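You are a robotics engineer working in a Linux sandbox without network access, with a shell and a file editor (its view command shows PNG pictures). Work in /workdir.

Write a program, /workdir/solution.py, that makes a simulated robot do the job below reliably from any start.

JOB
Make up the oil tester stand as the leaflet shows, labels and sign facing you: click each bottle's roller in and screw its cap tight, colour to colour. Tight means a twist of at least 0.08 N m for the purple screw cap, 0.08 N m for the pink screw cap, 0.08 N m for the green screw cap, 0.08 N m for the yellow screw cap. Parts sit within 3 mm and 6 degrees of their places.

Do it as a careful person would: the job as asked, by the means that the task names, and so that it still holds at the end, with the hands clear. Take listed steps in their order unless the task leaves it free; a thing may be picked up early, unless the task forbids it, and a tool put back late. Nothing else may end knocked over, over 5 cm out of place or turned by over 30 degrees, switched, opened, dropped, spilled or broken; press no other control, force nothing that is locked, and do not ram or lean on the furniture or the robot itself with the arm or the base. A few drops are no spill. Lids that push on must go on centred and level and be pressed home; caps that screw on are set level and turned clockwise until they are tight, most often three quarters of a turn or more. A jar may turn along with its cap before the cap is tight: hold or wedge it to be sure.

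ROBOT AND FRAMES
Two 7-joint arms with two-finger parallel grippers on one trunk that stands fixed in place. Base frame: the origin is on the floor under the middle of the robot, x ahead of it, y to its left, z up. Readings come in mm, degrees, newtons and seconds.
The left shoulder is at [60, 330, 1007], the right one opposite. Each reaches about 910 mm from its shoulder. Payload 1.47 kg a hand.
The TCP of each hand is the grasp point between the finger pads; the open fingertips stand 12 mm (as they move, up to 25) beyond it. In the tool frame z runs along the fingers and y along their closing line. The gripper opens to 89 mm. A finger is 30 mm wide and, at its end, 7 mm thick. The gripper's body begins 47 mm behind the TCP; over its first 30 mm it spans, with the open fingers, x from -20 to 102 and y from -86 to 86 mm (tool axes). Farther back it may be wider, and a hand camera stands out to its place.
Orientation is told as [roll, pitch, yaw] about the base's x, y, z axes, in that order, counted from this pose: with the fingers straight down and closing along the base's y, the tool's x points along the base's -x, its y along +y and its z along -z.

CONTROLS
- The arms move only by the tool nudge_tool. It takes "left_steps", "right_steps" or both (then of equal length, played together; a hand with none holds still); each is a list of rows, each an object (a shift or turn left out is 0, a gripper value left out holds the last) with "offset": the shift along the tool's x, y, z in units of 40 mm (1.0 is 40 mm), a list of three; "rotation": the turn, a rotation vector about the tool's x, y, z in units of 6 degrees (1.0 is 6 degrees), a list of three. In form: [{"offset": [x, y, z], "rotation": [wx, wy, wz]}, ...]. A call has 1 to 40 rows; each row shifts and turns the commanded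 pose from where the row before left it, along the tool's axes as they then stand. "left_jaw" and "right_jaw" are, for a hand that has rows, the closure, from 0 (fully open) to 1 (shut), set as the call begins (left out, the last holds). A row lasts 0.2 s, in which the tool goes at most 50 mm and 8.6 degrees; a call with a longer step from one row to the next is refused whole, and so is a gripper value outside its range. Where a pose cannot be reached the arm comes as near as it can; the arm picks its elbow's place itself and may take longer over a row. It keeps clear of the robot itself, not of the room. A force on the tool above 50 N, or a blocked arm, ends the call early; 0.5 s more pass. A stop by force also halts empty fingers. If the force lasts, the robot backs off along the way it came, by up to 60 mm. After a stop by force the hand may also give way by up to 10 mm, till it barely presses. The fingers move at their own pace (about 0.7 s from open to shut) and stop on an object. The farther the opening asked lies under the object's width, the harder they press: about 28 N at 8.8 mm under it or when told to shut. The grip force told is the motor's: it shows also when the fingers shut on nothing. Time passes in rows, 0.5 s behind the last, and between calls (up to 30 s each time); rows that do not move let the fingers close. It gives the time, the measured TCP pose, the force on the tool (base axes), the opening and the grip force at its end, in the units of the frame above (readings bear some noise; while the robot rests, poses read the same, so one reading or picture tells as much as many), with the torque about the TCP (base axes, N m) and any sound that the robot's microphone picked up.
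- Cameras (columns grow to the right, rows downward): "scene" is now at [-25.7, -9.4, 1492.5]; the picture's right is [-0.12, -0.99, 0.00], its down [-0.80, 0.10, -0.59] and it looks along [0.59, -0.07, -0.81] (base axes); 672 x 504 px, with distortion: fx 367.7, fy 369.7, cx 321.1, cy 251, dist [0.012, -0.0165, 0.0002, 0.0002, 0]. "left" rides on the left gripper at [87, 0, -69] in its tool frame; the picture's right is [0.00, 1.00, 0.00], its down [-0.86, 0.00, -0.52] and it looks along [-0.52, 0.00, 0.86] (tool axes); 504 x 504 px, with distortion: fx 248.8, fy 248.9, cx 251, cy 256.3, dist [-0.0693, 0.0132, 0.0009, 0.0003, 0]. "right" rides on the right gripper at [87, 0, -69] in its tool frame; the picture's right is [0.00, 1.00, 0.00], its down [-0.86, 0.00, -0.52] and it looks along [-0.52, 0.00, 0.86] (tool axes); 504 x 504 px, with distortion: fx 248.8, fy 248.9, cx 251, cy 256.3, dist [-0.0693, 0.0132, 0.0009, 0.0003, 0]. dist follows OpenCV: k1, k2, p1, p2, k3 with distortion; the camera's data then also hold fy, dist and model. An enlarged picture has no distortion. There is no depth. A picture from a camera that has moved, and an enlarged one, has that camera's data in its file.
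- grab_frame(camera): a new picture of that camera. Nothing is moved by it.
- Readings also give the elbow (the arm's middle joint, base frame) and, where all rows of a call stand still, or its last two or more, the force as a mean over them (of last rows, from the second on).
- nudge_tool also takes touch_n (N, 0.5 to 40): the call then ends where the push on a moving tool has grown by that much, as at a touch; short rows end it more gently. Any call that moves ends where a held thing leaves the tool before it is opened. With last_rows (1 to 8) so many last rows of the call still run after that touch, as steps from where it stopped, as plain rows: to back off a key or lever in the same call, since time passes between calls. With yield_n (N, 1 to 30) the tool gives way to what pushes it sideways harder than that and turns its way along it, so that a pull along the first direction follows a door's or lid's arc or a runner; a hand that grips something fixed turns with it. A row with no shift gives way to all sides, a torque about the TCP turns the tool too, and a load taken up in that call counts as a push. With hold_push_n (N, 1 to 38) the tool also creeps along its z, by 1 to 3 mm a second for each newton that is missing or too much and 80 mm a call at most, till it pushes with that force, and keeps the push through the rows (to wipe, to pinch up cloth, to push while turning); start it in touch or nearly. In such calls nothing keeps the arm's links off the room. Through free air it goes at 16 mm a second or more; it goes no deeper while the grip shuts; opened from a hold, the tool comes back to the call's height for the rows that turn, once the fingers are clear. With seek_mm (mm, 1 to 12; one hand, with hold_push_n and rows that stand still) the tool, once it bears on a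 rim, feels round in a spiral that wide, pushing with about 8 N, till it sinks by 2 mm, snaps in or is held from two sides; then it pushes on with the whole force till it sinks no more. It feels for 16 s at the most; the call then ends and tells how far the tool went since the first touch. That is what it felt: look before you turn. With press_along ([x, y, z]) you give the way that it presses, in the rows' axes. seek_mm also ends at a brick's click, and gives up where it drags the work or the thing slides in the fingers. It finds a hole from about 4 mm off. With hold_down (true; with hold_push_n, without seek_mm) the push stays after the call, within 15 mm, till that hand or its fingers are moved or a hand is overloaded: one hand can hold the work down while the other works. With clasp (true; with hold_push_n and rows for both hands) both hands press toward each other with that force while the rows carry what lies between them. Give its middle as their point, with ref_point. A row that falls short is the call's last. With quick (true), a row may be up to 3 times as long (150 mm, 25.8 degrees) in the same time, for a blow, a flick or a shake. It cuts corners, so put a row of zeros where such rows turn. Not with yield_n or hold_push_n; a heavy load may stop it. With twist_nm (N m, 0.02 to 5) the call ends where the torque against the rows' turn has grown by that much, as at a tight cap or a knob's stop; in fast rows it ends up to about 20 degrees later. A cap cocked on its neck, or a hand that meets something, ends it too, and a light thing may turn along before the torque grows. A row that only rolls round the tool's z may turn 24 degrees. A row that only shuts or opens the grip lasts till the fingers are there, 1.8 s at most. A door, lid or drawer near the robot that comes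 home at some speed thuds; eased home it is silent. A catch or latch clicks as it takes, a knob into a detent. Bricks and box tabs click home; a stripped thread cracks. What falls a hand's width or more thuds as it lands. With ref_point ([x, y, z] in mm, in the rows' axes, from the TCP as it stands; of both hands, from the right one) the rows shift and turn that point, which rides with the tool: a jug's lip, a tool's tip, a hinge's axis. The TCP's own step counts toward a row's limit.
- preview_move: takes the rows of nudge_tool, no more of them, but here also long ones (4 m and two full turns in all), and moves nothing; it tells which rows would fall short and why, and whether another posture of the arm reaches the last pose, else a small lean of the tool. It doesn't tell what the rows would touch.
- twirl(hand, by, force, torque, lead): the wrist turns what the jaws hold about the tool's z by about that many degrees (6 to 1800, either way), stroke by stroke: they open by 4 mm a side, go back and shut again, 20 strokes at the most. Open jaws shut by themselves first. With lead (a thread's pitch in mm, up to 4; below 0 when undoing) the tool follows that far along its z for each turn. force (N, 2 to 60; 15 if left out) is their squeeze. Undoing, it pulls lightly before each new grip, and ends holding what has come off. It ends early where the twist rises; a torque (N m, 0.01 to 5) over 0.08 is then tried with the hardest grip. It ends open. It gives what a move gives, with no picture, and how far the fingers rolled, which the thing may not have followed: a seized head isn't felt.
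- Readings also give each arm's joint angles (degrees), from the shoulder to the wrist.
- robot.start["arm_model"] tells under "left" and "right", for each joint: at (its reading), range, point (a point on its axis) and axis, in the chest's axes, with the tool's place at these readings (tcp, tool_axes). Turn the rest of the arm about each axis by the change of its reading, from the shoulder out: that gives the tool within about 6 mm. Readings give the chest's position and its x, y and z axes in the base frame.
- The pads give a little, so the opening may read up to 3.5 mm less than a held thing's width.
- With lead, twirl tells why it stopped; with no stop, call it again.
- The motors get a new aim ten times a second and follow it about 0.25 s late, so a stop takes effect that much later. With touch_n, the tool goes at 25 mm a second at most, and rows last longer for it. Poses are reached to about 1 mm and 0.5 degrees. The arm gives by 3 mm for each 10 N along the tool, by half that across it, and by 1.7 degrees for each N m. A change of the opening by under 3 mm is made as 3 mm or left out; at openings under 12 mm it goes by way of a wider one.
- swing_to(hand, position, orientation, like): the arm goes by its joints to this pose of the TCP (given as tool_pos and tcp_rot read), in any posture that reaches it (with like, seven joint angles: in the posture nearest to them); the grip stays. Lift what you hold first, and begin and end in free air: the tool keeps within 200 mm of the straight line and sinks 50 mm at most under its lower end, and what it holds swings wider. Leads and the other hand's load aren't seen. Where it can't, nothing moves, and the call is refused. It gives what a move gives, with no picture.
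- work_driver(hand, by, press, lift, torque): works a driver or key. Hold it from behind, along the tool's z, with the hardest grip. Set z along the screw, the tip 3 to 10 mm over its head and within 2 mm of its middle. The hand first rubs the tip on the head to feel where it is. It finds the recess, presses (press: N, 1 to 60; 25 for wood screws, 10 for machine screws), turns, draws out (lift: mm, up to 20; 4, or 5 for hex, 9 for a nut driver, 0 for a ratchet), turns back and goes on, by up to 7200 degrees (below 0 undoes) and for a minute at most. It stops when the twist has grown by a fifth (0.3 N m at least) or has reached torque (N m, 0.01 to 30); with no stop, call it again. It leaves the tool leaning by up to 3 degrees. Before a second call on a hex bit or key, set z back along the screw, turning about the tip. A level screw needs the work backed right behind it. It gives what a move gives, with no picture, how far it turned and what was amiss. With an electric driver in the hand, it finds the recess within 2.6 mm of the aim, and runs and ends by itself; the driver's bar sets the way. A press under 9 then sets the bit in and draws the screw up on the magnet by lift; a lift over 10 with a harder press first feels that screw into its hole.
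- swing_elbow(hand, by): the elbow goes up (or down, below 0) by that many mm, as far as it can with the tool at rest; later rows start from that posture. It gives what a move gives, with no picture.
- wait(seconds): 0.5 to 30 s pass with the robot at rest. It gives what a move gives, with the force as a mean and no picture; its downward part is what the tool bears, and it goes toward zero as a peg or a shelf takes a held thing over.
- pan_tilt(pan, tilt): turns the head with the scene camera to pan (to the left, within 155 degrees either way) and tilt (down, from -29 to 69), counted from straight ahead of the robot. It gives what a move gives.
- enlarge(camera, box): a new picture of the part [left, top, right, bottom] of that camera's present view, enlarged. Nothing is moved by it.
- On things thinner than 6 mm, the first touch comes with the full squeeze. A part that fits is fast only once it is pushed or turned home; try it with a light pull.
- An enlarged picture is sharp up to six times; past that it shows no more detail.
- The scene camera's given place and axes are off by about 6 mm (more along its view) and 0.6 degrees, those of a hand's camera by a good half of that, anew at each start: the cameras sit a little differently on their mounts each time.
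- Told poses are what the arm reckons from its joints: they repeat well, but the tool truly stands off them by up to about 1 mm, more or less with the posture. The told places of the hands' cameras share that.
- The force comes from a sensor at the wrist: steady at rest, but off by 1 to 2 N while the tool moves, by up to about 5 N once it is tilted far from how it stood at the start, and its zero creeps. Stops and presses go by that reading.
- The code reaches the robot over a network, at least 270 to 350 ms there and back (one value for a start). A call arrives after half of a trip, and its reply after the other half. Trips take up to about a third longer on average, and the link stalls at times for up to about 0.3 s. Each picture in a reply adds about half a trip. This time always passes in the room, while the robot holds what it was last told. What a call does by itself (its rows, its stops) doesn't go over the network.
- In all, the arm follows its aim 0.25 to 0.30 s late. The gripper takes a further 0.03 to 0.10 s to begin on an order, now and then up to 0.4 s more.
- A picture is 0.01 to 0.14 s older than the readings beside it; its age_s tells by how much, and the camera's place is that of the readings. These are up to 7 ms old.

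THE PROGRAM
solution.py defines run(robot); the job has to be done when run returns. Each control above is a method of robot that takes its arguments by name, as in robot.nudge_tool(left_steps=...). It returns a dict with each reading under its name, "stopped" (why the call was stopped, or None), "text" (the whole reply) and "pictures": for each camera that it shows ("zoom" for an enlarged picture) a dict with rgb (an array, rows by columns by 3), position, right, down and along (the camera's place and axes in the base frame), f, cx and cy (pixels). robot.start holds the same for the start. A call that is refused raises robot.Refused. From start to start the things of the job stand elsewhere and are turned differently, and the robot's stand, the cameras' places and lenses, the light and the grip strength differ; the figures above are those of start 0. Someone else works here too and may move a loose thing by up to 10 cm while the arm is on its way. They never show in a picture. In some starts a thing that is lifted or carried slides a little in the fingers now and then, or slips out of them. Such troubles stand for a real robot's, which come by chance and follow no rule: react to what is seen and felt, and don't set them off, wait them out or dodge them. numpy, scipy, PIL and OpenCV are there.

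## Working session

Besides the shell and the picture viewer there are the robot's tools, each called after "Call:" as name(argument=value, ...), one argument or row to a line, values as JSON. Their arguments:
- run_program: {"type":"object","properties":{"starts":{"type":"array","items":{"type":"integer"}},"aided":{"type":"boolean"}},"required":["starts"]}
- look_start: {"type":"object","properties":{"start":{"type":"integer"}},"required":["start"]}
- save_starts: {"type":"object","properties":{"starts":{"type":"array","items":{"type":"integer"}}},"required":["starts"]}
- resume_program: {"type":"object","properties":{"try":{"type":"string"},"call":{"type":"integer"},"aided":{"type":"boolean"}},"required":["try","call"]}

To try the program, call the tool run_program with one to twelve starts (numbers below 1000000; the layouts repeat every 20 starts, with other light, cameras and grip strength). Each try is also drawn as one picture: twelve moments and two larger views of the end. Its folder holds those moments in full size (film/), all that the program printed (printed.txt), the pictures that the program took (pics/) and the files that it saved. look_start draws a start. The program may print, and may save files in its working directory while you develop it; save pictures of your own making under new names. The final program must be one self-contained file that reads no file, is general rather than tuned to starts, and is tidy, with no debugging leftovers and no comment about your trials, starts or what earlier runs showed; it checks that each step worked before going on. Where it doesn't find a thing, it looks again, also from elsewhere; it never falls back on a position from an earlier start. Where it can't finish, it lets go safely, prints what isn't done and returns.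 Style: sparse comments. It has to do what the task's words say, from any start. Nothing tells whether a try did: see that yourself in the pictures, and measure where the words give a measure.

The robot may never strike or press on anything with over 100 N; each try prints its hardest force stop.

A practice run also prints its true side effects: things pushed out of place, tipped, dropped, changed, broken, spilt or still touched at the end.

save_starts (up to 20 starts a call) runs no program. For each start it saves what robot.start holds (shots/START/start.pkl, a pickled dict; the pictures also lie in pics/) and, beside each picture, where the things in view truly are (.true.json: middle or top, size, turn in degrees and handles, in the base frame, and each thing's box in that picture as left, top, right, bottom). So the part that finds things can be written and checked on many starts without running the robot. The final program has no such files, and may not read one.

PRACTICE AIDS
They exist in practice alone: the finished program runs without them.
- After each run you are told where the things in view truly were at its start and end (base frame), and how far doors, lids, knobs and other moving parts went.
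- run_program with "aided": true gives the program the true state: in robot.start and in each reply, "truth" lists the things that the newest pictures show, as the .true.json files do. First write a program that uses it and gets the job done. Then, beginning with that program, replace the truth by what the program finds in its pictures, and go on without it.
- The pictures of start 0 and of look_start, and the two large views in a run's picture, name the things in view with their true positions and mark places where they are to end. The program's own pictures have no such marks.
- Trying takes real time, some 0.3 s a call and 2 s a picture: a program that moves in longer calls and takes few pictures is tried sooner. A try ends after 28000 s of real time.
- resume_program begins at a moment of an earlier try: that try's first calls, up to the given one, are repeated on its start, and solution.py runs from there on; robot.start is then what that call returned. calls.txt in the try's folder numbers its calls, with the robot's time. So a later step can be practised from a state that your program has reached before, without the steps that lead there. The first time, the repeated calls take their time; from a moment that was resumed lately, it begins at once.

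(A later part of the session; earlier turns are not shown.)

```bash
cd /workdir; cat src/6_job.py
```

```text
# ---------------------------------------------------------------- the job

BOTTLES, ROLLERS, CAPS = ({colour: Part(kind, colour) for colour in COLOURS} for kind in (BOTTLE, ROLLER, CAP))
STRIP_HOLDER, OIL_SIGN = Part(HOLDER, "yellow"), Part(SIGN, "yellow")
LEAFLET_ORDER = [*BOTTLES.values(), *ROLLERS.values(), *CAPS.values(), STRIP_HOLDER, OIL_SIGN]
SEARCH_ORDER = [*BOTTLES.values(), STRIP_HOLDER, OIL_SIGN, *CAPS.values(), *ROLLERS.values()]

# Camera places for a look over the left half of the table, from the stand; a second set looks from elsewhere.
LOOKOUTS = (((-144, 150, 270), (-144, 310, 270)), ((-190, 40, 290), (-60, 200, 290), (-120, 380, 290)))
ATTEMPTS = 16
SURE, LIKELY = 0.62, 0.45  # likenesses


@dataclass(frozen=True)
class Grip:
    """How a standing part is held and set in."""
    height: float       # of the ref point over the part's foot
    ref: tuple
    opening: float
    tilts: tuple        # in order of preference
    lead_in: float      # from where it first may touch down to where it rests
    touch: float


GRIPS = {
    BOTTLE: Grip(48, (0, 0, 12), 40, (31, 23, 39, 15), 20, 10),
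    ROLLER: Grip(18.5, (-6, 0, 20), 24, tuple(range(15, 41, 2)), 7, 3),
    CAP: Grip(24, (0, 0, 12), 36, tuple(range(15, 45, 2)), 20, 3),
    HOLDER: Grip(40, (0, 0, 14), 48, (35, 41, 29, 47), 14, 8),
}
LYING_GRIPS = {BOTTLE: (40, 30, 48, 20, 56, 10, 63, 2), CAP: (17, 24, 10, 31, 3), HOLDER: (30, 20, 38, 10, 46, 2)}
RAISING_GRIPS = {BOTTLE: 45, CAP: 20, HOLDER: 33}


@dataclass(frozen=True)
class Plan:
    """One carry: a part is gripped at this height along its axis and ends with its foot at the spot."""
    arm: Arm
    height: float
    ref: tuple
    opening: float
    pick: tuple
    place: tuple
    spot: np.ndarray
    cost: float

    def tools(self, pose):
        """The tool poses at both ends, for a part that starts at this pose."""
        start, end = lean(*self.pick), lean(*self.place)
        axis = end @ start.T @ pose.R[:, 2]
        return (Pose(pose(self.height * UP) - start @ self.ref, start),
                Pose(self.spot + self.height * axis - end @ self.ref, end))


def stroke(tilt):
    """Half the turn of one screwing stroke."""
    return 60 if tilt < 20 else 45


def place_on_stand(part):
    """Where the part's foot ends, in the stand's frame."""
    if part.kind in (HOLDER, SIGN):
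        return HOLE if part.kind is HOLDER else SLOT
    return SOCKET[part.colour] + {BOTTLE: 0, ROLLER: 68, CAP: 63}[part.kind] * UP


class Job:
    def __init__(self, robot):
        self.robot = robot
        self.arms = [Arm(robot, "left"), Arm(robot, "right")]
        self.stand = None
        self.site = None        # where the stand was first found
        self.loose = {}         # part -> pose where it was last seen
        self.delivered = set()  # brought to their places, whatever came of it
        self.secured = set()    # felt to be seated, clicked or tight
        self.placed = set()     # also seen to be so
        self.turned = Counter()
        self.misses = Counter()  # picks that failed
        self.chance = np.random.default_rng(0)
        self.fixtures = []      # points of the racks that the parts come in
        self.carried = None
        self.held = None        # the carried part's pose in the tool frame
        self.origin = None      # its pose when it was picked up

    # ------------------------------------------------------------ room and paths

    @property
    def board(self):
        return self.stand.p[2] - STAND_HEIGHT

    @property
    def filled(self):
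        return [colour for colour, bottle in BOTTLES.items() if bottle in self.delivered]

    def obstacles(self, but=None):
        bodies = [pose(part.kind.body) for part, pose in self.loose.items() if part != but]
        bodies += [self.stand(place_on_stand(part) + part.kind.body) for part in self.delivered if part != but]
        return np.vstack([self.stand(STAND_BODY), *self.fixtures, *bodies])

    def use(self, arm, ref=(0, 0, 0)):
        for other in self.arms:
            if other is not arm:
                other.park()
        arm.ref = vec(*ref)

    def travel(self, arm, point, angles, part=None, **options):
        """Go up, across and down, high enough for the hand and what it carries to clear all on the way."""
        start, angles, obstacles = arm.point, np.r_[angles, 0][:3], self.obstacles(but=part)
        obstacles = obstacles[obstacles[:, 2] > self.board + 5]
        bodies = [(hand_points(max(arm.width, options.get("width", 0))), 30, 16)]
        if self.held:
            bodies.append((self.held(part.kind.body), 18, 14 + 0.6 * part.kind.middle))
        level = min(start[2], point[2])
        for share in np.linspace(0, 1, 6 + int(norm(point - start) / 20)):
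            R = lean(*(arm.angles + share * (angles - arm.angles)))
            tool = Pose((start + share * (point - start)) * (1, 1, 0) - R @ arm.ref, R)
            for points, radius, gap in bodies:
                points = tool(points)
                below = np.where(cdist(points[:, :2], obstacles[:, :2]) < radius, obstacles[:, 2], self.board).max(1)
                level = max(level, gap + np.max(below - points[:, 2]))
        pause = None, None
        arm.move((raised(start, level), None), pause, (raised(point, level), angles), pause, (point, None), **options)

    # ------------------------------------------------------------ looking

    def look_down(self, arm, camera):
        self.use(arm, arm.mount.p)
        self.travel(arm, camera, (0, CAMERA_DOWN), width=FULL_WIDTH)
        return arm.picture((72, 0, 432, 360))

    def sight_stand(self):
        """A first idea of the stand's place, from the head."""
        for pan, tilt, box in ((0, 45, (186, 140, 486, 365)), (0, 45, (96, 72, 576, 432)),
                               (20, 45, (156, 117, 516, 387)), (-20, 45, (156, 117, 516, 387))):
            self.robot.pan_tilt(pan=pan, tilt=tilt)
            self.stand = find_stand(View(self.robot.enlarge(camera="scene", box=list(box))["pictures"]["zoom"]))
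            if self.stand:
                return
        raise Setback("the stand isn't to be seen")

    def measure_stand(self, arm, level=None):
        for offset in ((-100, 50, 255), (-80, 0, 300), (-150, 0, 300)):
            view = self.look_down(arm, self.stand.p + vec(*offset) * (1, arm.side, 1))
            stand = find_stand(view, level, self.filled)
            if stand:
                self.stand = stand
                return view
        raise Setback("the stand isn't to be seen")

    def prepare(self):
        for arm in self.arms:
            arm.move((vec(430, 300 * arm.side, 1060), None))
        for arm in self.arms:
            arm.unfold()
        self.sight_stand()
        levels = []
        for arm in self.arms:
            for offset in ((-97, 20, 110), (-70, 0, 125), (-130, 60, 110)):
                self.use(arm)
                self.travel(arm, self.stand.p + vec(*offset) * (1, arm.side, 1), (0, CAMERA_DOWN))
                if arm.calibrate():
                    break
            else:
                raise Setback(f"the {arm.hand} camera can't make out its fingers")
            arm.balance = white_balance(self.measure_stand(arm), self.stand)
            levels.append(self.stand.p[2])
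            self.stand.p[2] = np.mean(levels)
            self.site = self.stand
            self.survey(arm, LOOKOUTS[0])
        self.note_racks()

    def note_racks(self):
        rollers = [pose.p for part, pose in self.loose.items() if part.kind is ROLLER]
        for one, other in product(rollers, rollers):
            if norm(one - other) < 70:
                self.fixtures.append((one + other) / 2 + block((-18, 18), (-18, 18), (2, 8), 6))
        if OIL_SIGN in self.loose:
            self.fixtures.append(self.loose[OIL_SIGN](block((-10, 10), (-68, 68), (4, 16), 7)))

    def survey(self, arm, lookouts):
        """Note the loose parts on this arm's half of the table; gives the best pose and likeness of each."""
        arm.park()
        views = [self.look_down(arm, self.site.p + vec(*offset) * (1, arm.side, 1)) for offset in lookouts]
        stand, share = fit_stand(views[0], self.stand, 0, self.filled)
        if share > 0.55:
            self.stand = stand
        else:
            self.measure_stand(arm, self.stand.p[2])
        return self.find_parts(views, arm.side)

    def find_parts(self, views, side):
        for view in views:
            for points, shades in STAND_MARKS:
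                view.explain(self.stand(points), shades, 0.5)
            for part in self.delivered:
                view.explain(self.stand(place_on_stand(part) + part.kind.body))
        ground = self.site.p + grid(np.arange(-220, 170, 5), np.arange(-30, 450, 5) * side, [-STAND_HEIGHT])
        ground, found = np.vstack([ground, self.stand(STAND_TOP)]), {}
        for part in SEARCH_ORDER:
            pose, score = (None, 0) if part in self.delivered else search(views, part, ground, self.loose.get(part))
            found[part] = pose, score
            if score > SURE:
                self.loose[part] = pose
                for view in views:
                    view.explain(pose(part.kind.body))
        return found

    def arms_by_side(self, point):
        return self.arms if point[1] > self.site.p[1] else self.arms[::-1]

    def arm_for(self, camera):
        """The arm that is at work, unless the place is well on the other's side."""
        return max(self.arms, key=lambda arm: arm.side * (camera - self.site.p)[1] - 260 * arm.parked)

    def locate(self, part):
        """Survey till the part is found; after repeated misses the search begins elsewhere."""
        ways = list(product(LOOKOUTS, self.arms_by_side(self.loose.get(part, self.site).p)))
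        first, sightings = self.misses[part] // 2 % len(ways), []
        for lookouts, arm in ways[first:] + ways[:first]:
            sightings.append(self.survey(arm, lookouts)[part])
            pose, score = max(sightings, key=lambda sighting: sighting[1])
            if score > SURE:
                break
        if score < LIKELY:
            self.loose.pop(part, None)
            raise Setback("it isn't to be seen")
        self.loose[part] = pose
        if part.kind is BOTTLE and is_upright(pose):
            self.loose[part] = self.find_label(part, pose)
        if part.kind is CAP and not is_upright(pose):
            self.loose[part] = self.find_opening(pose)
        return self.loose[part]

    def find_label(self, part, pose):
        """A standing bottle's pose with its label seen; of its four faces, the farthest is known by the others."""
        faces = sorted((pose @ Pose(R=turn("z", 90 * k)) for k in range(4)), key=lambda face: abs(face.yaw))
        marks = [-1, -1, -1, -0.3]
        for k, face in enumerate(faces[:3]):
            camera = np.r_[face((-140, 0, 0))[:2], self.board + 280]
            view = self.look_down(self.arm_for(camera), camera)
            marks[k] = label_mark(view, part, polish([view], part, face, (1,))[0])
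            if marks[k] > 0.3:
                break
        return faces[np.argmax(marks)]

    def find_opening(self, pose):
        """A lying cap's pose with its foot at the end that is dark, being open."""
        flipped = pose @ Pose(33.5 * UP, turn("x", 180))
        brightness = []
        for end in (pose, flipped):
            camera = end(-170 * UP) + 260 * UP
            arm = self.arm_for(camera)
            self.look_down(arm, camera)
            view = arm.look(end.p, 50)
            face, flank = (sample(view.rgb, view.project(p)) for p in (end(ring(4, 0)), end(17 * UP) + ring(4, 11)))
            brightness.append(face.mean() / flank.mean())
        return pose if brightness[0] < brightness[1] else flipped

    # ------------------------------------------------------------ planning a carry

    def choose(self, part, plans):
        """The cheapest plan that is in reach and has room at both ends; after misses, other plans get their turn."""
        pose, obstacles = self.loose[part], self.obstacles(but=part)
        ground = pose(part.kind.outline)[:, 2].min() if not is_upright(pose) else pose.p[2] - part.kind.rest
        doubt = 25 * max(self.misses[part] - 1, 0)
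        best, best_gap = None, 0.5
        for plan in sorted(plans, key=lambda p: p.cost + self.chance.uniform(0, doubt)):
            start, end = plan.tools(pose)
            if plan.arm.can_work_at(start) and plan.arm.can_work_at(end):
                gap = clearance(start, plan.opening, obstacles, ground)
                if gap > best_gap:
                    gap = min(gap, clearance(end, plan.opening, obstacles, self.board - 2))
                if gap > 3:
                    return plan
                if gap > best_gap:
                    best, best_gap = plan, gap
        return best

    def crossing(self, arm, pose):
        """The cost of reaching over to the other arm's side."""
        return 500 * (arm.side * (pose.p - self.stand.p)[1] < -100)

    def pick_yaws(self, part, pose):
        if part.kind is BOTTLE:
            return [yaw for yaw in wrap(pose.yaw + np.arange(4) * 90) if abs(yaw) < 110]
        return steps(90, 15)

    def plans_to_stand(self, part, pose):
        grip, spot = GRIPS[part.kind], self.stand(place_on_stand(part))
        for arm, (rank, tilt), yaw in product(self.arms, enumerate(grip.tilts), self.pick_yaws(part, pose)):
            outward = bearing(spot - arm.shoulder)
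            ends = {BOTTLE: [self.stand.yaw] if abs(wrap(yaw - pose.yaw)) < 1 else [],
                    ROLLER: [outward],
                    CAP: [outward + stroke(tilt)],
                    HOLDER: [self.stand.yaw - arm.side * a for a in (75, 60, 45, 0)]}[part.kind]
            for k, end in enumerate(ends):
                cost = 10 * rank + 15 * k + abs(yaw) / 3 + self.crossing(arm, pose)
                yield Plan(arm, grip.height, grip.ref, grip.opening, (yaw, tilt), (end, tilt), spot, cost)

    def free_spots(self, part, arm):
        """The two best places on the board in front of the stand, with a cost for being crowded."""
        others, spots = self.obstacles(but=part), []
        for y in (90, 50, 10, 120, -40):
            spot = self.site(vec(-110, y * arm.side, -STAND_HEIGHT))
            room = norm((others - spot)[:, :2]).min()
            if room > 40:
                spots.append((spot, abs(y - 90) / 4 + 5 * max(0, 54 - room)))
        return sorted(spots, key=lambda s: s[1])[:2]

    def plans_aside(self, part, pose):
        """Carry a standing part to a free spot, a bottle with its label turned toward the robot."""
        grip = GRIPS[part.kind]
        for arm, tilt, yaw in product(self.arms, (15, 31, 43), self.pick_yaws(part, pose)):
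            wanted = wrap(yaw - pose.yaw) if part.kind is BOTTLE else 0
            for (spot, cost), end in product(self.free_spots(part, arm), {0, wanted, np.clip(wanted, -90, 90)}):
                cost += 3 * abs(wanted - end) + abs(yaw) / 3 + tilt + self.crossing(arm, pose)
< truncated lines 319-417 >
...      arm.lower(45, 3, 3)
        self.let_go(arm, opening)
        self.delivered.discard(part)
        self.loose[part] = goal
        arm.rise(60)

    def rearrange(self, part):
        """Bring a part, or else a neighbour that is in its way, to where it is easier to grip."""
        middles = {other: pose(other.kind.middle * UP) for other, pose in self.loose.items()}
        for other in sorted(middles, key=lambda p: norm(middles[p] - middles[part])):
            if other.kind in LYING_GRIPS and norm(middles[other] - middles[part]) < 130:
                pose = self.loose[part] if other == part else self.locate(other)
                plans = self.plans_aside if is_upright(pose) else self.plans_for_fallen
                plan = self.choose(other, plans(other, pose))
                if plan:
                    plan = self.take(other, plan)
                    self.set_down(plan.arm, other, plan.tools(self.origin)[1] @ self.held, plan.opening)
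                    return
        self.misses[part] += 1
        raise Setback("it lies where it can't be gripped")

    def seat(self, arm, part, goal, lead_in, touch, step):
        """Lower the carried part along its axis till it rests at the goal, trying beside it if it stops high."""
        axis, height = goal.R[:, 2], lead_in + 6
        self.delivered.add(part)
        self.loose.pop(part, None)
        for dx, dy in ((0, 0), (0, 0), *ring(1.3, 0, 6)[:, :2], *ring(2.8, 0, 8)[:, :2]):
            point, angles = self.aim(arm, goal.shifted((dx, dy, 0)))
            start = point + height * axis
            arm.move((raised(start, arm.point[2]), angles), (start, None), step=10)
            arm.settle(start)
            if not arm.lower(height + touch + 14, step, touch, axis):
                raise Setback("it found no seat")
            height = (arm.reached - point) @ axis + 1.5
            if height < 4.5:
                return
            arm.push((arm.point + 1.5 * axis, None))
            # A cap may have caught the thread, and then would lift its bottle.
            if part.kind is CAP and height < 12:
                continue
            if part.kind is not SIGN and self.check_hold(arm, part):
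                arm.rise(lead_in, step=5)
                height = lead_in + 6
        if part.kind is CAP:
            self.held = None
        else:
            arm.rise(lead_in, step=5)
        raise Setback("it won't go in")

    # ------------------------------------------------------------ the steps

    def fit(self, part):
        """Take a bottle, roller, cap or the holder to its place."""
        if part in self.delivered and self.resume(part):
            return
        pose = self.locate(part)
        plan = self.choose(part, self.plans_to_stand(part, pose)) if is_upright(pose) else None
        if not plan:
            self.rearrange(part)
            raise Setback("there is no room to grip it or set it in")
        plan = self.take(part, plan)
        arm, grip = plan.arm, GRIPS[part.kind]
        goal = plan.tools(self.origin)[1] @ self.held
        proud = {ROLLER: 1.2, CAP: 6}.get(part.kind, 0) * UP
        arm.rise(16, step=6)

        hover = goal.p + proud + (grip.lead_in + grip.height + 28) * UP
        back = max(32, norm(arm.under_camera(hover, plan.place) - hover))
        self.travel(arm, hover - back * heading(plan.place[0]), plan.place, part, step=25)
        self.check_hold(arm, part)
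        foot = self.sight_place(arm, part)
        self.seat(arm, part, Pose(foot + proud, goal.R), grip.lead_in, grip.touch, 1.5 if part.kind is ROLLER else 2.5)
        self.secure(arm, part)
        seen = self.inspect(arm, part, Pose(foot, goal.R), plan.place)
        if not seen or self.faces_away(part, seen):
            raise Setback("it isn't in its place")

    def resume(self, part):
        """Finish a part that an earlier attempt left or lost at its place; false if it must be fetched anew."""
        self.loose[part] = pose = self.stand @ Pose(place_on_stand(part))
        plan = self.choose(part, [replace(plan, pick=plan.place) for plan in self.plans_to_stand(part, pose)])
        seen = plan and self.inspect(plan.arm, part, pose, plan.place)
        if seen and self.faces_away(part, seen):
            self.forget(part)
            self.loose[part] = seen
            self.rearrange(part)
            return False
        if seen and part.kind in (ROLLER, CAP) and part not in self.secured:
            self.take(part, plan)
            self.held = None
            self.secure(plan.arm, part)
        del self.loose[part]
        if not seen:
            self.forget(part)
        return bool(seen)

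    def forget(self, part):
        for record in (self.delivered, self.secured, self.placed):
            record.discard(part)
        self.turned[part] = 0

    def sight_place(self, arm, part):
        """Where the part's foot is to end, measured from the hand's present pose."""
        foot = self.stand(place_on_stand(part))
        if part.kind in (BOTTLE, HOLDER):
            stand, share = fit_stand(arm.look(np.r_[foot[:2], self.stand.p[2]], 110), self.stand, 1, self.filled)
            if share < 0.35:
                raise Setback("the stand has moved")
            return np.r_[stand(place_on_stand(part))[:2], foot[2]]
        bottle, pose = BOTTLES[part.colour], self.stand @ Pose(SOCKET[part.colour])
        view = arm.look(pose(60 * UP), 35)
        pose = fit_standing(view, BOTTLE, pose, 5)
        if not pose:
            self.placed.discard(bottle)
            raise Setback("its bottle has moved")
        return np.r_[pose.p[:2], foot[2]]

    def secure(self, arm, part):
        if part.kind is ROLLER:
            self.click(arm)
        if part.kind is CAP:
            self.screw(arm, part)
        self.secured.add(part)
        self.let_go(arm, 28 if part.kind is ROLLER else GRIPS[part.kind].opening - 2)

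    def click(self, arm):
        """Press a roller home; the arm gives, so the aim goes well past it and comes back."""
        contact = arm.point
        for force in (18, 22, 26):
            if "snap" not in arm.heard:
                arm.push((contact - (force + 7) * UP - 3 * heading(arm.angles[0]), None), step=1.5, touch_n=force)
                arm.push((contact - UP, None), step=5, rest=1)
        if "snap" not in arm.heard:
            raise Setback("it didn't click")

    def screw(self, arm, part):
        """Turn a cap in strokes till it stands a firm twist twice running."""
        point, (yaw, tilt, _) = arm.point, arm.angles
        sweep, held_firm = 2 * stroke(tilt), False
        # The arm gives outward as it presses down, which would shove the stand.
        press = -2.5 * UP - 0.8 * heading(bearing(point - arm.shoulder))
        self.held = None
        while self.turned[part] < 1300:
            arm.push((point + press, None), step=1)
            end = point + press - sweep / 120 * UP, (yaw - sweep, tilt)
            stopped = self.turned[part] > 600 or held_firm or arm.push(end, swing=6, twist_nm=0.08)
            stopped = stopped and arm.push(end, swing=1.5, twist_nm=0.18)
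            gained = yaw - arm.angles[0]
            self.turned[part] += gained
            if stopped and held_firm and gained < 20:
                if self.turned[part] < 500:
                    break
                return
            held_firm = stopped
            point = point - gained / 120 * UP * (self.turned[part] < 760)
            arm.push((point, None), rest=1)
            # A sideways load tells that the hand turns off the cap's axis.
            load = arm.force
            arm.set_width(32)
            point = point + np.clip(0.3 * (load - arm.force), -1, 1) * (1, 1, 0)
            arm.push((point, (yaw, tilt)), swing=8)
            arm.set_width(0)
        raise Setback("it doesn't screw down")

    def inspect(self, arm, part, pose, angles):
        """The part's pose as seen from above, or None if it isn't in its place."""
        self.use(arm, GRIPS[part.kind].ref)
        over = np.r_[pose.p[:2], self.stand.p[2] + 126]
        if arm.point[2] < over[2] - 5:
            arm.rise(over[2] - arm.point[2])
        self.travel(arm, arm.under_camera(over, angles), angles, width=70)
        seen = pinpoint(arm.look(pose(part.kind.middle * UP), 50), part, pose)
        if not seen or norm(seen.p - pose.p) > 3.5:
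            return None
        return self.find_label(part, seen) if part.kind is BOTTLE else seen

    def faces_away(self, part, pose):
        return part.kind is BOTTLE and abs(wrap(pose.yaw - self.stand.yaw)) > 45

    def face_sign(self, arm, guesses):
        """The sign's pose from a picture taken in front of it."""
        self.use(arm, arm.mount.p)
        self.travel(arm, guesses[0]((-170, 0, 270)), (guesses[0].yaw, 60), width=FULL_WIDTH)
        view = arm.look(guesses[0](75 * UP), 85)
        return fit_sign(view, guesses, vec(2, 2, 1, 1, 3, 2))

    def put_up_sign(self, part):
        if part in self.delivered:
            self.straighten_sign(part, self.arms[0])
            return
        pose = self.locate(part)
        arm, helper = self.arms_by_side(pose.p)
        pose = self.face_sign(arm, [pose @ Pose(R=turn("y", tip)) for tip in (0, -2, 2, -4, 4)])
        if not pose:
            raise Setback("it has moved")

        # It stands too far off to be gripped upright, so the hand banks toward the robot.
        grip = vec(0, -35 * arm.side, 121)
        self.use(arm, (0, 0, 25))
        point = pose(grip - (3, 0, 0))
        for bank in range(5, 13):
            angles = pose.yaw - 90 * arm.side, 45, bank * arm.side
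            tool = Pose(point - lean(*angles) @ arm.ref, lean(*angles))
            if arm.stretch(tool) < MAX_STRETCH:
                break
        self.travel(arm, point + 35 * UP, angles, part, width=20)
        arm.settle(point + 35 * UP)
        if arm.lower(35, 5, 6):
            raise Setback("the fingers met something")
        R = turn("z", pose.yaw) @ turn("y", -bank)
        self.close_on(arm, part, Pose(point - R @ grip, R), tool)
        arm.push((arm.point + (-3, 0, 25), None), step=3)
        arm.move((arm.point + (-20, 0, 35), (angles[0], 45, 5 * arm.side)))

        goal = self.stand @ Pose(SLOT + (0.7, 0, 0), turn("y", -5))
        for distance in (140, 170, 110, 200):
            try:
                arm.ref = vec(0, 0, 25)
                self.travel(arm, *self.aim(arm, goal.shifted(48 * UP)), part, step=25)
                self.check_sign_hold(arm, helper, distance)
                arm.ref = self.held.p
                self.seat(arm, part, goal, 16, 3, 2)
                break
            except Setback:
                if distance == 200 or arm.width < 1:
                    raise
        self.let_go(arm, 20)
        arm.rise(50)
        self.straighten_sign(part, arm)

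    def check_sign_hold(self, arm, helper, distance):
        """Measure the carried sign against the stand with the other hand's camera."""
        helper.ref = np.zeros(3)
        lookout = self.stand((-177, -distance * arm.side, 131)), (self.stand.yaw + 35 * arm.side, 55)
        try:
            helper.move(lookout, width=FULL_WIDTH)
            view = helper.look(self.stand(SLOT + 85 * UP), 120)
        finally:
            helper.park()
        stand, share = fit_stand(view, self.stand, 1, self.filled)
        stand = stand if share > 0.3 else self.stand
        expected = stand @ self.stand.inverse() @ arm.tool @ self.held
        pivot = Pose(expected.inverse()(arm.reached))
        guesses = [expected.shifted(-drop * UP) @ pivot @ Pose(R=turn("x", roll)) @ pivot.inverse()
                   for drop, roll in product(range(0, 19, 3), steps(20, 2))]
        seen = fit_sign(view, guesses, vec(1.5, 3, 3, 2, 1, 0.5))
        if not seen:
            raise Setback("it doesn't sit right in the fingers")
        self.held = arm.tool.inverse() @ self.stand @ stand.inverse() @ seen

    def straighten_sign(self, part, arm):
        """The slot has play: grip the sign by its near end and set it upright till it stays so."""
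        upright, bank = self.stand @ Pose(SLOT), 1.1
        for allowed in (1.7, 1.7, 1.9, 2.1, 2.2, 2.3):
            pose = self.face_sign(arm, [upright @ Pose(R=turn("y", tip)) for tip in (0, -2, 2, -4, 4, -5.5, 5.5)])
            if not pose:
                self.forget(part)
                raise Setback("it isn't in its slot")
            tip = np.degrees(pose.R[:, 2] @ upright.R[:, 0])
            if abs(tip) < allowed:
                return
            bank += 0.4 if tip > 0 else -0.2
            self.use(arm, (0, 0, 25))
            point = upright((-120 * np.radians(bank), 47 * arm.side, 120))
            self.travel(arm, point + 35 * UP, (self.stand.yaw - 90 * arm.side, 55, bank * arm.side), part, width=34)
            arm.settle(point + 35 * UP)
            if arm.lower(35, 5, 6):
                raise Setback("the fingers met something")
            arm.set_width(0)
            arm.push((arm.point + 4 * UP, None), (arm.point + (-2.5, 0, 4), None), step=1)
            arm.lower(12, 1, 3)
            arm.set_width(24)
            arm.rise(50)
        raise Setback("it leans in its slot")

    # ------------------------------------------------------------ the whole

    def back_out(self):
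        """Put back what is still held, open the hand and draw it clear."""
        for arm in self.arms:
            if not arm.parked:
                with suppress(Setback):
                    if self.held and arm.width > 1.0:
                        self.set_down(arm, self.carried, self.origin, arm.width + 14)
                with suppress(Setback):
                    self.let_go(arm, arm.width + 12 if arm.width < 40 else arm.width)
                    arm.park()

    def is_due(self, part):
        before = {ROLLER: BOTTLES, CAP: ROLLERS}.get(part.kind)
        return part not in self.placed and (not before or {before[part.colour], BOTTLES[part.colour]} <= self.delivered)

    def attempt(self, part):
        for arm in self.arms:
            arm.heard = ""
        if part.kind is SIGN:
            self.put_up_sign(part)
        else:
            self.fit(part)
        self.placed.add(part)

    def run(self):
        try:
            self.prepare()
        except Setback as setback:
            print(f"Nothing is done: {setback}.")
            return
        attempts, setbacks = Counter(), {}
        while part := next((p for p in LEAFLET_ORDER if self.is_due(p) and attempts[p] < ATTEMPTS), None):
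            attempts[part] += 1
            try:
                self.attempt(part)
            except Setback as setback:
                setbacks[part] = setback
                self.back_out()
        self.back_out()
        for part in LEAFLET_ORDER:
            if part not in self.placed:
                print(f"Not done: the {part}; {setbacks.get(part, 'it could not be begun')}.")


def run(robot):
    Job(robot).run()
```

```bash
cd /workdir; sed -n 316,420p src/6_job.py
```

```text
            wanted = wrap(yaw - pose.yaw) if part.kind is BOTTLE else 0
            for (spot, cost), end in product(self.free_spots(part, arm), {0, wanted, np.clip(wanted, -90, 90)}):
                cost += 3 * abs(wanted - end) + abs(yaw) / 3 + tilt + self.crossing(arm, pose)
                if abs(end) < 110:
                    yield Plan(arm, grip.height, grip.ref, grip.opening, (yaw, tilt), (end, tilt), spot, cost)

    def plans_for_fallen(self, part, pose):
        """Stand a lying or leaning part up; failing that, lay it where and how that can be done."""
        kind, top, slope = part.kind, bearing(pose.R[:, 2]), elevation(pose.R[:, 2])
        across = np.ptp(pose(kind.outline) @ heading(top + 90))

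        def ref(tilt, bank, opening):
            tilt, bank = np.radians(np.abs([tilt, bank]))
            deepest = kind.width / 2 - 2.5 - 15 * np.sin(tilt) - (opening / 2 + 3) * np.sin(bank)
            return 0, 0, fingertip(kind.width) - deepest / np.cos(tilt) / np.cos(bank)

        for arm, (flip, sense) in product(self.arms, ((0, 1), (180, -1))):
            yaw, inward = wrap(top + flip), -90 * arm.side
            for spot, cost in self.free_spots(part, arm) if abs(yaw) < 125 else ():
                cost += abs(yaw) / 3 + self.crossing(arm, pose)
                for tilt in range(-30, 46, 15) if slope > 30 or abs(wrap(top - inward)) < 40 else ():
                    end, opening = tilt + sense * (90 - slope), across + 16
                    if 0 < end < 65:
                        yield Plan(arm, RAISING_GRIPS[kind], ref(tilt * (slope < 15), 0, opening), opening, (yaw, tilt),
                                   (inward, end), spot, cost + abs(tilt) + end)
                foot = spot + kind.width / 2 * UP - kind.middle * heading(inward)
                for (rank, height), tilt, bank, extra in product(enumerate(LYING_GRIPS[kind]), (10, 25, 35, -8, 48),
                                                                 (0, -11, 11, -21, 21), (16, 8)):
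                    end, opening = tilt - sense * slope, across + extra
                    effort = 300 + 10 * rank + abs(tilt - 10) + 3 * abs(bank) - 3 * extra
                    if -20 < end < 55:
                        yield Plan(arm, height, ref(max(tilt, end, key=abs), bank, opening), opening, (yaw, tilt, bank),
                                   (wrap(inward + flip), end), foot, cost + effort)

    # ------------------------------------------------------------ carrying

    def take(self, part, plan):
        """Look at the part from close by and grip it; gives the plan as fitted to what was seen."""
        arm, guess = plan.arm, self.loose[part]
        self.misses[part] += 1
        middle = guess(part.kind.middle * UP)
        if is_upright(guess):
            self.use(arm, plan.ref)
            self.travel(arm, arm.under_camera(np.r_[middle[:2], self.board + 141], plan.pick), plan.pick, width=70)
            pose = pinpoint(arm.look(middle, 50), part, guess)
        else:
            pose = pinpoint(self.look_down(arm, np.r_[middle[:2], self.board + 255]), part, guess)
            self.use(arm, plan.ref)
        if not pose:
            raise Setback("it has moved")
        plan = replace(plan, pick=(plan.pick[0] + spin_of(pose.R @ guess.R.T)[2], *plan.pick[1:]))
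        point = pose(plan.height * UP)
        over = raised(point + 25 * UP, pose(part.kind.body)[:, 2].max() + 20)
        arm.move((raised(over, arm.point[2] - 20 * is_upright(pose)), plan.pick), (over, None), width=plan.opening)
        arm.settle(over)
        if is_upright(pose):
            if arm.lower(over[2] - point[2], 5, 6):
                raise Setback("the fingers met something")
            arm.settle(point)
            self.close_on(arm, part, pose, plan.tools(pose)[0])
        else:
            # How low a fallen part lies is felt rather than seen.
            if arm.lower(over[2] - point[2] + 5, 3, 5):
                if arm.reached[2] > point[2] + 11:
                    raise Setback("the fingers met something")
                arm.push((arm.point + 2.5 * UP, None), rest=1)
            self.close_on(arm, part, pose, arm.tool)
        self.misses[part] = 0
        return plan

    def close_on(self, arm, part, pose, tool):
        arm.set_width(0)
        widest = part.kind.width * (1 if is_upright(pose) else 1.35) + 3.5
        if not max(1.0, part.kind.width - 4) < arm.width < widest:
            raise Setback("the grip missed")
        self.carried, self.held, self.origin = part, tool.inverse() @ pose, pose

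    def aim(self, arm, goal):
        """The ref point and angles that bring the carried part to this pose."""
        tool = goal @ self.held.inverse()
        return tool(arm.ref), angles_of(tool.R)

    def check_hold(self, arm, part):
        """Follow a standing part that has slid in the fingers; true if it has."""
        view = arm.look(arm.reached, 35)
        view.eye = arm.mount @ arm.correction
        before, seen = self.held, follow_slide(view, part, self.held, arm.ref, -UP @ arm.tool.R)
        if not seen:
            raise Setback("it doesn't sit right in the fingers")
        self.held = seen
        return norm(seen.p - before.p) > 3

    def let_go(self, arm, opening):
        arm.set_width(opening)
        self.held = None

    def set_down(self, arm, part, goal, opening):
        """Lower the carried part by touch to about this pose and leave it there."""
        point, angles = self.aim(arm, goal)
        self.travel(arm, point + 24 * UP, angles, part, step=25)
        arm.settle(point + 24 * UP)
        arm.lower(45, 3, 3)
        self.let_go(arm, opening)
        self.delivered.discard(part)
        self.loose[part] = goal
```

```bash
cd /workdir; cat src/2_pictures.py src/3_calib.py; ls runs/051_start105 runs/051_start105/pics
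```

```text
# ---------------------------------------------------------------- pictures

def ramp(x, zero, one):
    return np.clip((x - zero) / (one - zero), 0, 1)


def sample(image, uv, border=cv2.BORDER_REPLICATE):
    flat = np.float32(uv).reshape(-1, 2)
    maps = np.pad(flat, ((0, -len(flat) % 1024), (0, 0))).reshape(-1, 1024, 2)
    values = cv2.remap(image, maps, None, cv2.INTER_LINEAR, borderMode=border)
    return values.reshape(-1, *image.shape[2:])[:len(flat)].reshape(*uv.shape[:-1], *image.shape[2:])


class View:
    """An enlarged (pinhole) picture with the pose of its camera."""

    def __init__(self, picture, correction=Pose(), balance=1.0):
        axes = np.c_[picture["right"], picture["down"], picture["along"]]
        self.eye = Pose(picture["position"], Rotation.from_matrix(axes).as_matrix()) @ correction
        self.f, self.centre = picture["f"], vec(picture["cx"], picture["cy"])
        self.rgb = cv2.GaussianBlur(np.float32(picture["rgb"] * balance), (0, 0), 0.8)

    def project(self, points):
        q = (points - self.eye.p) @ self.eye.R
        return self.centre + self.f * q[..., :2] / np.maximum(q[..., 2:], 1)

    def unproject(self, uv, z):
        ray = self.eye.R @ np.r_[(uv - self.centre) / self.f, 1]
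        return self.eye.p + ray * (z - self.eye.p[2]) / ray[2]

    def scale(self, point):
        return self.f / ((point - self.eye.p) @ self.eye.R[:, 2])

    def shows(self, uv, margin=3):
        return np.all((uv > margin) & (uv < vec(*self.rgb.shape[1::-1]) - 1 - margin), -1)

    @cached_property
    def tone(self):
        return np.sqrt(self.rgb) * 16

    @cached_property
    def tint(self):
        return 128 * self.rgb / (self.rgb.mean(2, keepdims=True) + 12)

    @cached_property
    def shades(self):
        """For each shade, how well each pixel shows it (0 to 1)."""
        hue, saturation, value = cv2.split(cv2.cvtColor(self.rgb / 255, cv2.COLOR_RGB2HSV))
        small = cv2.resize(np.uint8(value.clip(0.02, 1) * 255), None, fx=0.25, fy=0.25, interpolation=cv2.INTER_AREA)
        surroundings = cv2.medianBlur(small, min(int(self.f / 8) | 1, 125)) / np.float32(255)
        light = value / cv2.resize(surroundings, value.shape[::-1])
        grain = self.f / 160
        detail = cv2.GaussianBlur(abs(light - cv2.GaussianBlur(light, (0, 0), grain)), (0, 0), grain)

        def near(centre, full, none):
            return ramp(abs(wrap(hue - centre)), none, full)

        shades = {
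            "purple": near(275, 35, 60) * ramp(saturation, 0.08, 0.2),
            "pink": near(350, 20, 32) * ramp(saturation, 0.15, 0.27) * ramp(light, 0.45, 0.6),
            "green": near(125, 45, 60) * ramp(saturation, 0.15, 0.28),
            "yellow": near(48, 8, 13) * ramp(saturation, 0.52, 0.66),
            "busy": ramp(detail, 0.02, 0.06) * ramp(saturation, 0.5, 0.35),
            "blank": ramp(detail, 0.05, 0.02) * ramp(saturation, 0.3, 0.22) * ramp(light, 0.6, 1.0),
        }
        dark = np.maximum(near(10, 25, 38) * ramp(light, 0.66, 0.48), ramp(light, 0.36, 0.26))
        shades["glass"] = dark * (1 - shades["purple"]) * (1 - shades["green"]) * (1 - shades["yellow"])
        return shades

    def explain(self, points, shades=None, level=0.25):
        """Play down the pixels that the hull of these points accounts for, in all shades or the given ones."""
        mask = np.zeros(self.rgb.shape[:2], np.uint8)
        cv2.fillConvexPoly(mask, cv2.convexHull(np.int32(self.project(points).clip(-9999, 9999).round())), 1)
        mask = cv2.dilate(mask, np.ones((5, 5), np.uint8)) > 0
        for shade in map(self.shades.get, shades or self.shades):
            shade[mask] = np.minimum(shade[mask], level)


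def find_edges(image, uv, normals, reach):
    """Offset and strength of the best edge along each normal; in a one-channel image only rising ones count."""
    offsets = steps(np.ceil(reach) + 1, 0.5)
    uv, normals = uv[:, None, None], normals[:, None, None]
    spots = uv + offsets[:, None, None] * normals + vec(-2, 0, 2)[:, None] * normals[..., ::-1] * vec(-1, 1)
    profile = sample(image, spots).mean(2)
    slope = profile[:, 2:] - profile[:, :-2]
    slope, offsets = slope if image.ndim == 2 else norm(slope), offsets[1:-1]
    inner = slope[:, 1:-1]
    peaks = np.where((inner >= slope[:, :-2]) & (inner >= slope[:, 2:]), inner, 0)
    best = np.argmax(peaks * np.exp(-0.5 * (offsets[1:-1] / reach) ** 2), 1)
    rows = np.arange(len(best))
    before, top, after = slope[rows, best], slope[rows, best + 1], slope[rows, best + 2]
    fine = 0.25 * (after - before) / np.maximum(2 * top - before - after, 1e-3)
    return offsets[best + 1] + np.clip(fine, -0.5, 0.5), peaks[rows, best]


def project_edges(view, edges):
    uv = view.project(edges)
    along = uv[:, 1] - uv[:, 0]
    return uv[:, 0], along[:, ::-1] * vec(-1, 1) / np.maximum(norm(along), 1e-9)[:, None]


def fit_edges(shots, pose, spread, reaches, faintest=4.0):
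    """Move a pose till its edges lie on those in the pictures; also tell the share that do.

    Each shot is (view, image, edges); spread gives how far each shift and turn may be off.
    """
    start, x = pose, np.zeros(6)
    prior = np.diag(1 / np.maximum(spread, 1e-4) ** 2)

    def moved(x):
        return Pose(start.p + x[:3], spin(x[3:]) @ start.R)

    for reach in reaches:
        slopes, gaps, count = [], [], 0
        for view, image, edges in shots:
            edges = edges(view, pose) if callable(edges) else edges
            uv, normals = project_edges(view, pose(edges))
            scale = view.scale(pose(edges[:, 0].mean(0)))
            offset, strength = find_edges(image, uv, normals, max(1.5, reach * scale))
            shown = view.shows(uv)
            keep = shown & (strength > faintest)
            count += shown.sum()
            nudged = [view.project(moved(x + 0.01 * e)(edges[:, 0])) for e in np.eye(6)]
            slopes.append(np.stack([((n - uv) * normals).sum(1) / 0.01 for n in nudged], 1)[keep] / scale)
            gaps.append(offset[keep] / scale)
        slopes, gaps, change = np.vstack(slopes), np.concatenate(gaps), np.zeros(6)
        for width in (1.0, 0.6, 0.35, 0.25, 0.25):
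            weighted = slopes.T / (1 + ((gaps - slopes @ change) / (width * reach)) ** 2) / 0.3 ** 2
            change = np.linalg.solve(weighted @ slopes + prior, weighted @ gaps - prior @ x)
        x = x + change
        pose = moved(x)
    return pose, np.sum(abs(gaps - slopes @ change) < 0.7 * reaches[-1]) / max(count, 1)


def best_shift(shots, pose, shifts):
    """The shift of a pose that lays its edges on the strongest edges in the pictures."""
    total = 0
    for view, image, edges in shots:
        edges = pose(edges(view, pose) if callable(edges) else edges)
        normals = project_edges(view, edges)[1] * max(1.0, 0.4 * view.scale(edges[:, 0].mean(0)))
        uv = view.project(edges[:, 0] + shifts[:, None])
        rise = sample(image, uv + normals) - sample(image, uv - normals)
        total = total + np.tanh((rise if image.ndim == 2 else norm(rise)) / 20).sum(1)
    return pose.shifted(shifts[np.argmax(total)])


# ---------------------------------------------------------------- hand camera

# Outline of a finger: ends of each edge as (tool x, outward from the pad, tool z from the tip) and its samples.
FINGER_EDGES = (
    ((10, 0, -1.56), (-10, 0, -1.56), 14),
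    ((-14.54, 0, -7), (-14.54, 0, -22), 12),
    ((15.96, 6.88, -18), (15.96, 6.88, -5), 14),
    ((15.53, 6, -2.26), (15.53, 3, -2.26), 5),
    ((7.88, 13.86, -30), (7.88, 13.86, -13), 12),
)


def fingertip(width):
    """How far the fingertips stand beyond the TCP at this opening."""
    return np.sqrt(55 ** 2 - (width / 2 - 9) ** 2) - 29.9


def finger_edges(width, side):
    edges = [line(a, b, n) if side > 0 else line(b, a, n) for a, b, n in FINGER_EDGES]
    return (np.vstack(edges) + vec(0, width / 2, fingertip(width))) * vec(1, side, 1)


def camera_correction(pictures, mount):
    """How the camera truly sits, from (view, opening, side) pictures of the fingers."""
    shots = []
    for view, width, side in pictures:
        view.eye = Pose()
        shots.append((view, view.tone.mean(2), mount.inverse()(finger_edges(width, side))))
    pose = best_shift(shots, Pose(), grid(steps(9, 0.75), steps(9, 0.75), steps(12, 1.5)))
    pose, share = fit_edges(shots, pose, vec(4, 4, 6, 0.3, 0.3, 0.3), (2, 1.2, 0.8, 0.5, 0.4, 0.4))
    return pose.inverse(), share


# ---------------------------------------------------------------- the stand

# The stand's frame lies in the middle of its top, x away from the robot.
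COLOURS = ("purple", "pink", "green", "yellow")
STAND_HEIGHT = 30
BOARD_HEIGHT = 9
PATCH = {colour: vec(-44, 115 - 58 * k, 0) for k, colour in enumerate(COLOURS)}
SOCKET = {colour: vec(-18, 115 - 58 * k, -20) for k, colour in enumerate(COLOURS)}
HOLE = vec(-5, -118, -14)
SLOT = vec(40, 28, -16)
PATCH_EDGES = np.vstack([rectangle(*p, 6, 15) for p in PATCH.values()])
SOCKET_EDGES = {colour: rectangle(x, y, -2, 13.5, 13.5) for colour, (x, y, _) in SOCKET.items()}
HOLE_EDGES = circle(16, -2, 40) + HOLE * (1, 1, 0)
SLOT_EDGES = rectangle(*SLOT[:2], -2, 1.5, 61.4, 4, 1.3)
STAND_BODY = block((-55, 55), (-150, 150), (-STAND_HEIGHT, 0), 10)
STAND_TOP = block((-45, 45), (-140, 140), (0, 0), 5)
NAME_PLATE = block((-11, -11), (-22, 22), (-STAND_HEIGHT, 0), 50)
# What has the shades of a part on the bare stand.
STAND_MARKS = (*((p + block((-6, 6), (-15, 15), (0, 0), 30), [colour]) for colour, p in PATCH.items()),
               *((p + NAME_PLATE, [colour, "busy"]) for colour, p in PATCH.items()),
               *((edges[:, 0], ["glass"]) for edges in (HOLE_EDGES, SLOT_EDGES, *SOCKET_EDGES.values())))


def white_balance(view, stand):
    """Gains that give the stand's four colour patches their usual mean colour."""
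    spots = [stand(p + grid(steps(3, 3), steps(9, 3), [0])) for p in PATCH.values()]
    return vec(118, 100, 82) / np.mean([np.median(sample(view.rgb, view.project(s)), 0) for s in spots], 0)


def fit_stand(view, guess, doubt, filled=()):
    """The stand's pose near a guess whose height is in this much doubt; filled sockets don't count."""
    edges = [PATCH_EDGES, HOLE_EDGES, *(e for colour, e in SOCKET_EDGES.items() if colour not in filled)]
    shots = [(view, view.tone, np.vstack(edges if filled else edges + [SLOT_EDGES]))]
    guess = best_shift(shots, guess, grid(steps(4, 1), steps(4, 1), [0]))
    return fit_edges(shots, guess, vec(5, 5, doubt, 0, 0, 3), (2.5, 1.5, 0.8, 0.8))


def find_stand(view, level=None, filled=()):
    """The stand's pose from its purple and green patches, or None."""
    def blobs(colour):
        _, _, stats, centres = cv2.connectedComponentsWithStats(np.uint8(view.shades[colour] > 0.5))
        return [view.unproject(c, view.eye.p[2] - 1) - view.eye.p for c in centres[1:][stats[1:, 4] > 20]]

    best, best_share = None, 0.4
    for purple, green in product(blobs("purple"), blobs("green")):
        depth = norm(PATCH["purple"] - PATCH["green"]) / max(norm(purple - green), 1e-6)
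        yaw = wrap(bearing(purple - green) - 90)
        if 100 < depth < 1000 and abs(yaw) < 50:
            R = turn("z", yaw)
            depth, doubt = (view.eye.p[2] - level, 0) if level else (depth, 5)
            pose, share = fit_stand(view, Pose(view.eye.p + depth * purple - R @ PATCH["purple"], R), doubt, filled)
            if share > best_share:
                best, best_share = pose, share
    return best
runs/051_start105:
001__sight_stand.pkl
002__calibrate.pkl
003__calibrate.pkl
004__calibrate.pkl
005__calibrate.pkl
006__measure_stand.pkl
007__survey.pkl
008__survey.pkl
009__measure_stand.pkl
010__measure_stand.pkl
011__measure_stand.pkl
calls.txt
film
film.png
log.txt
moves.txt
pics
printed.txt
solution.py

runs/051_start105/pics:
000_left.json
000_left.png
000_right.json
000_right.png
000_scene.json
000_scene.png
008_zoom.json
008_zoom.png
012_zoom.json
012_zoom.png
013_zoom.json
013_zoom.png
015_zoom.json
015_zoom.png
016_zoom.json
016_zoom.png
019_zoom.json
019_zoom.png
024_zoom.json
024_zoom.png
027_zoom.json
027_zoom.png
029_zoom.json
029_zoom.png
032_zoom.json
032_zoom.png
034_zoom.json
034_zoom.png
```

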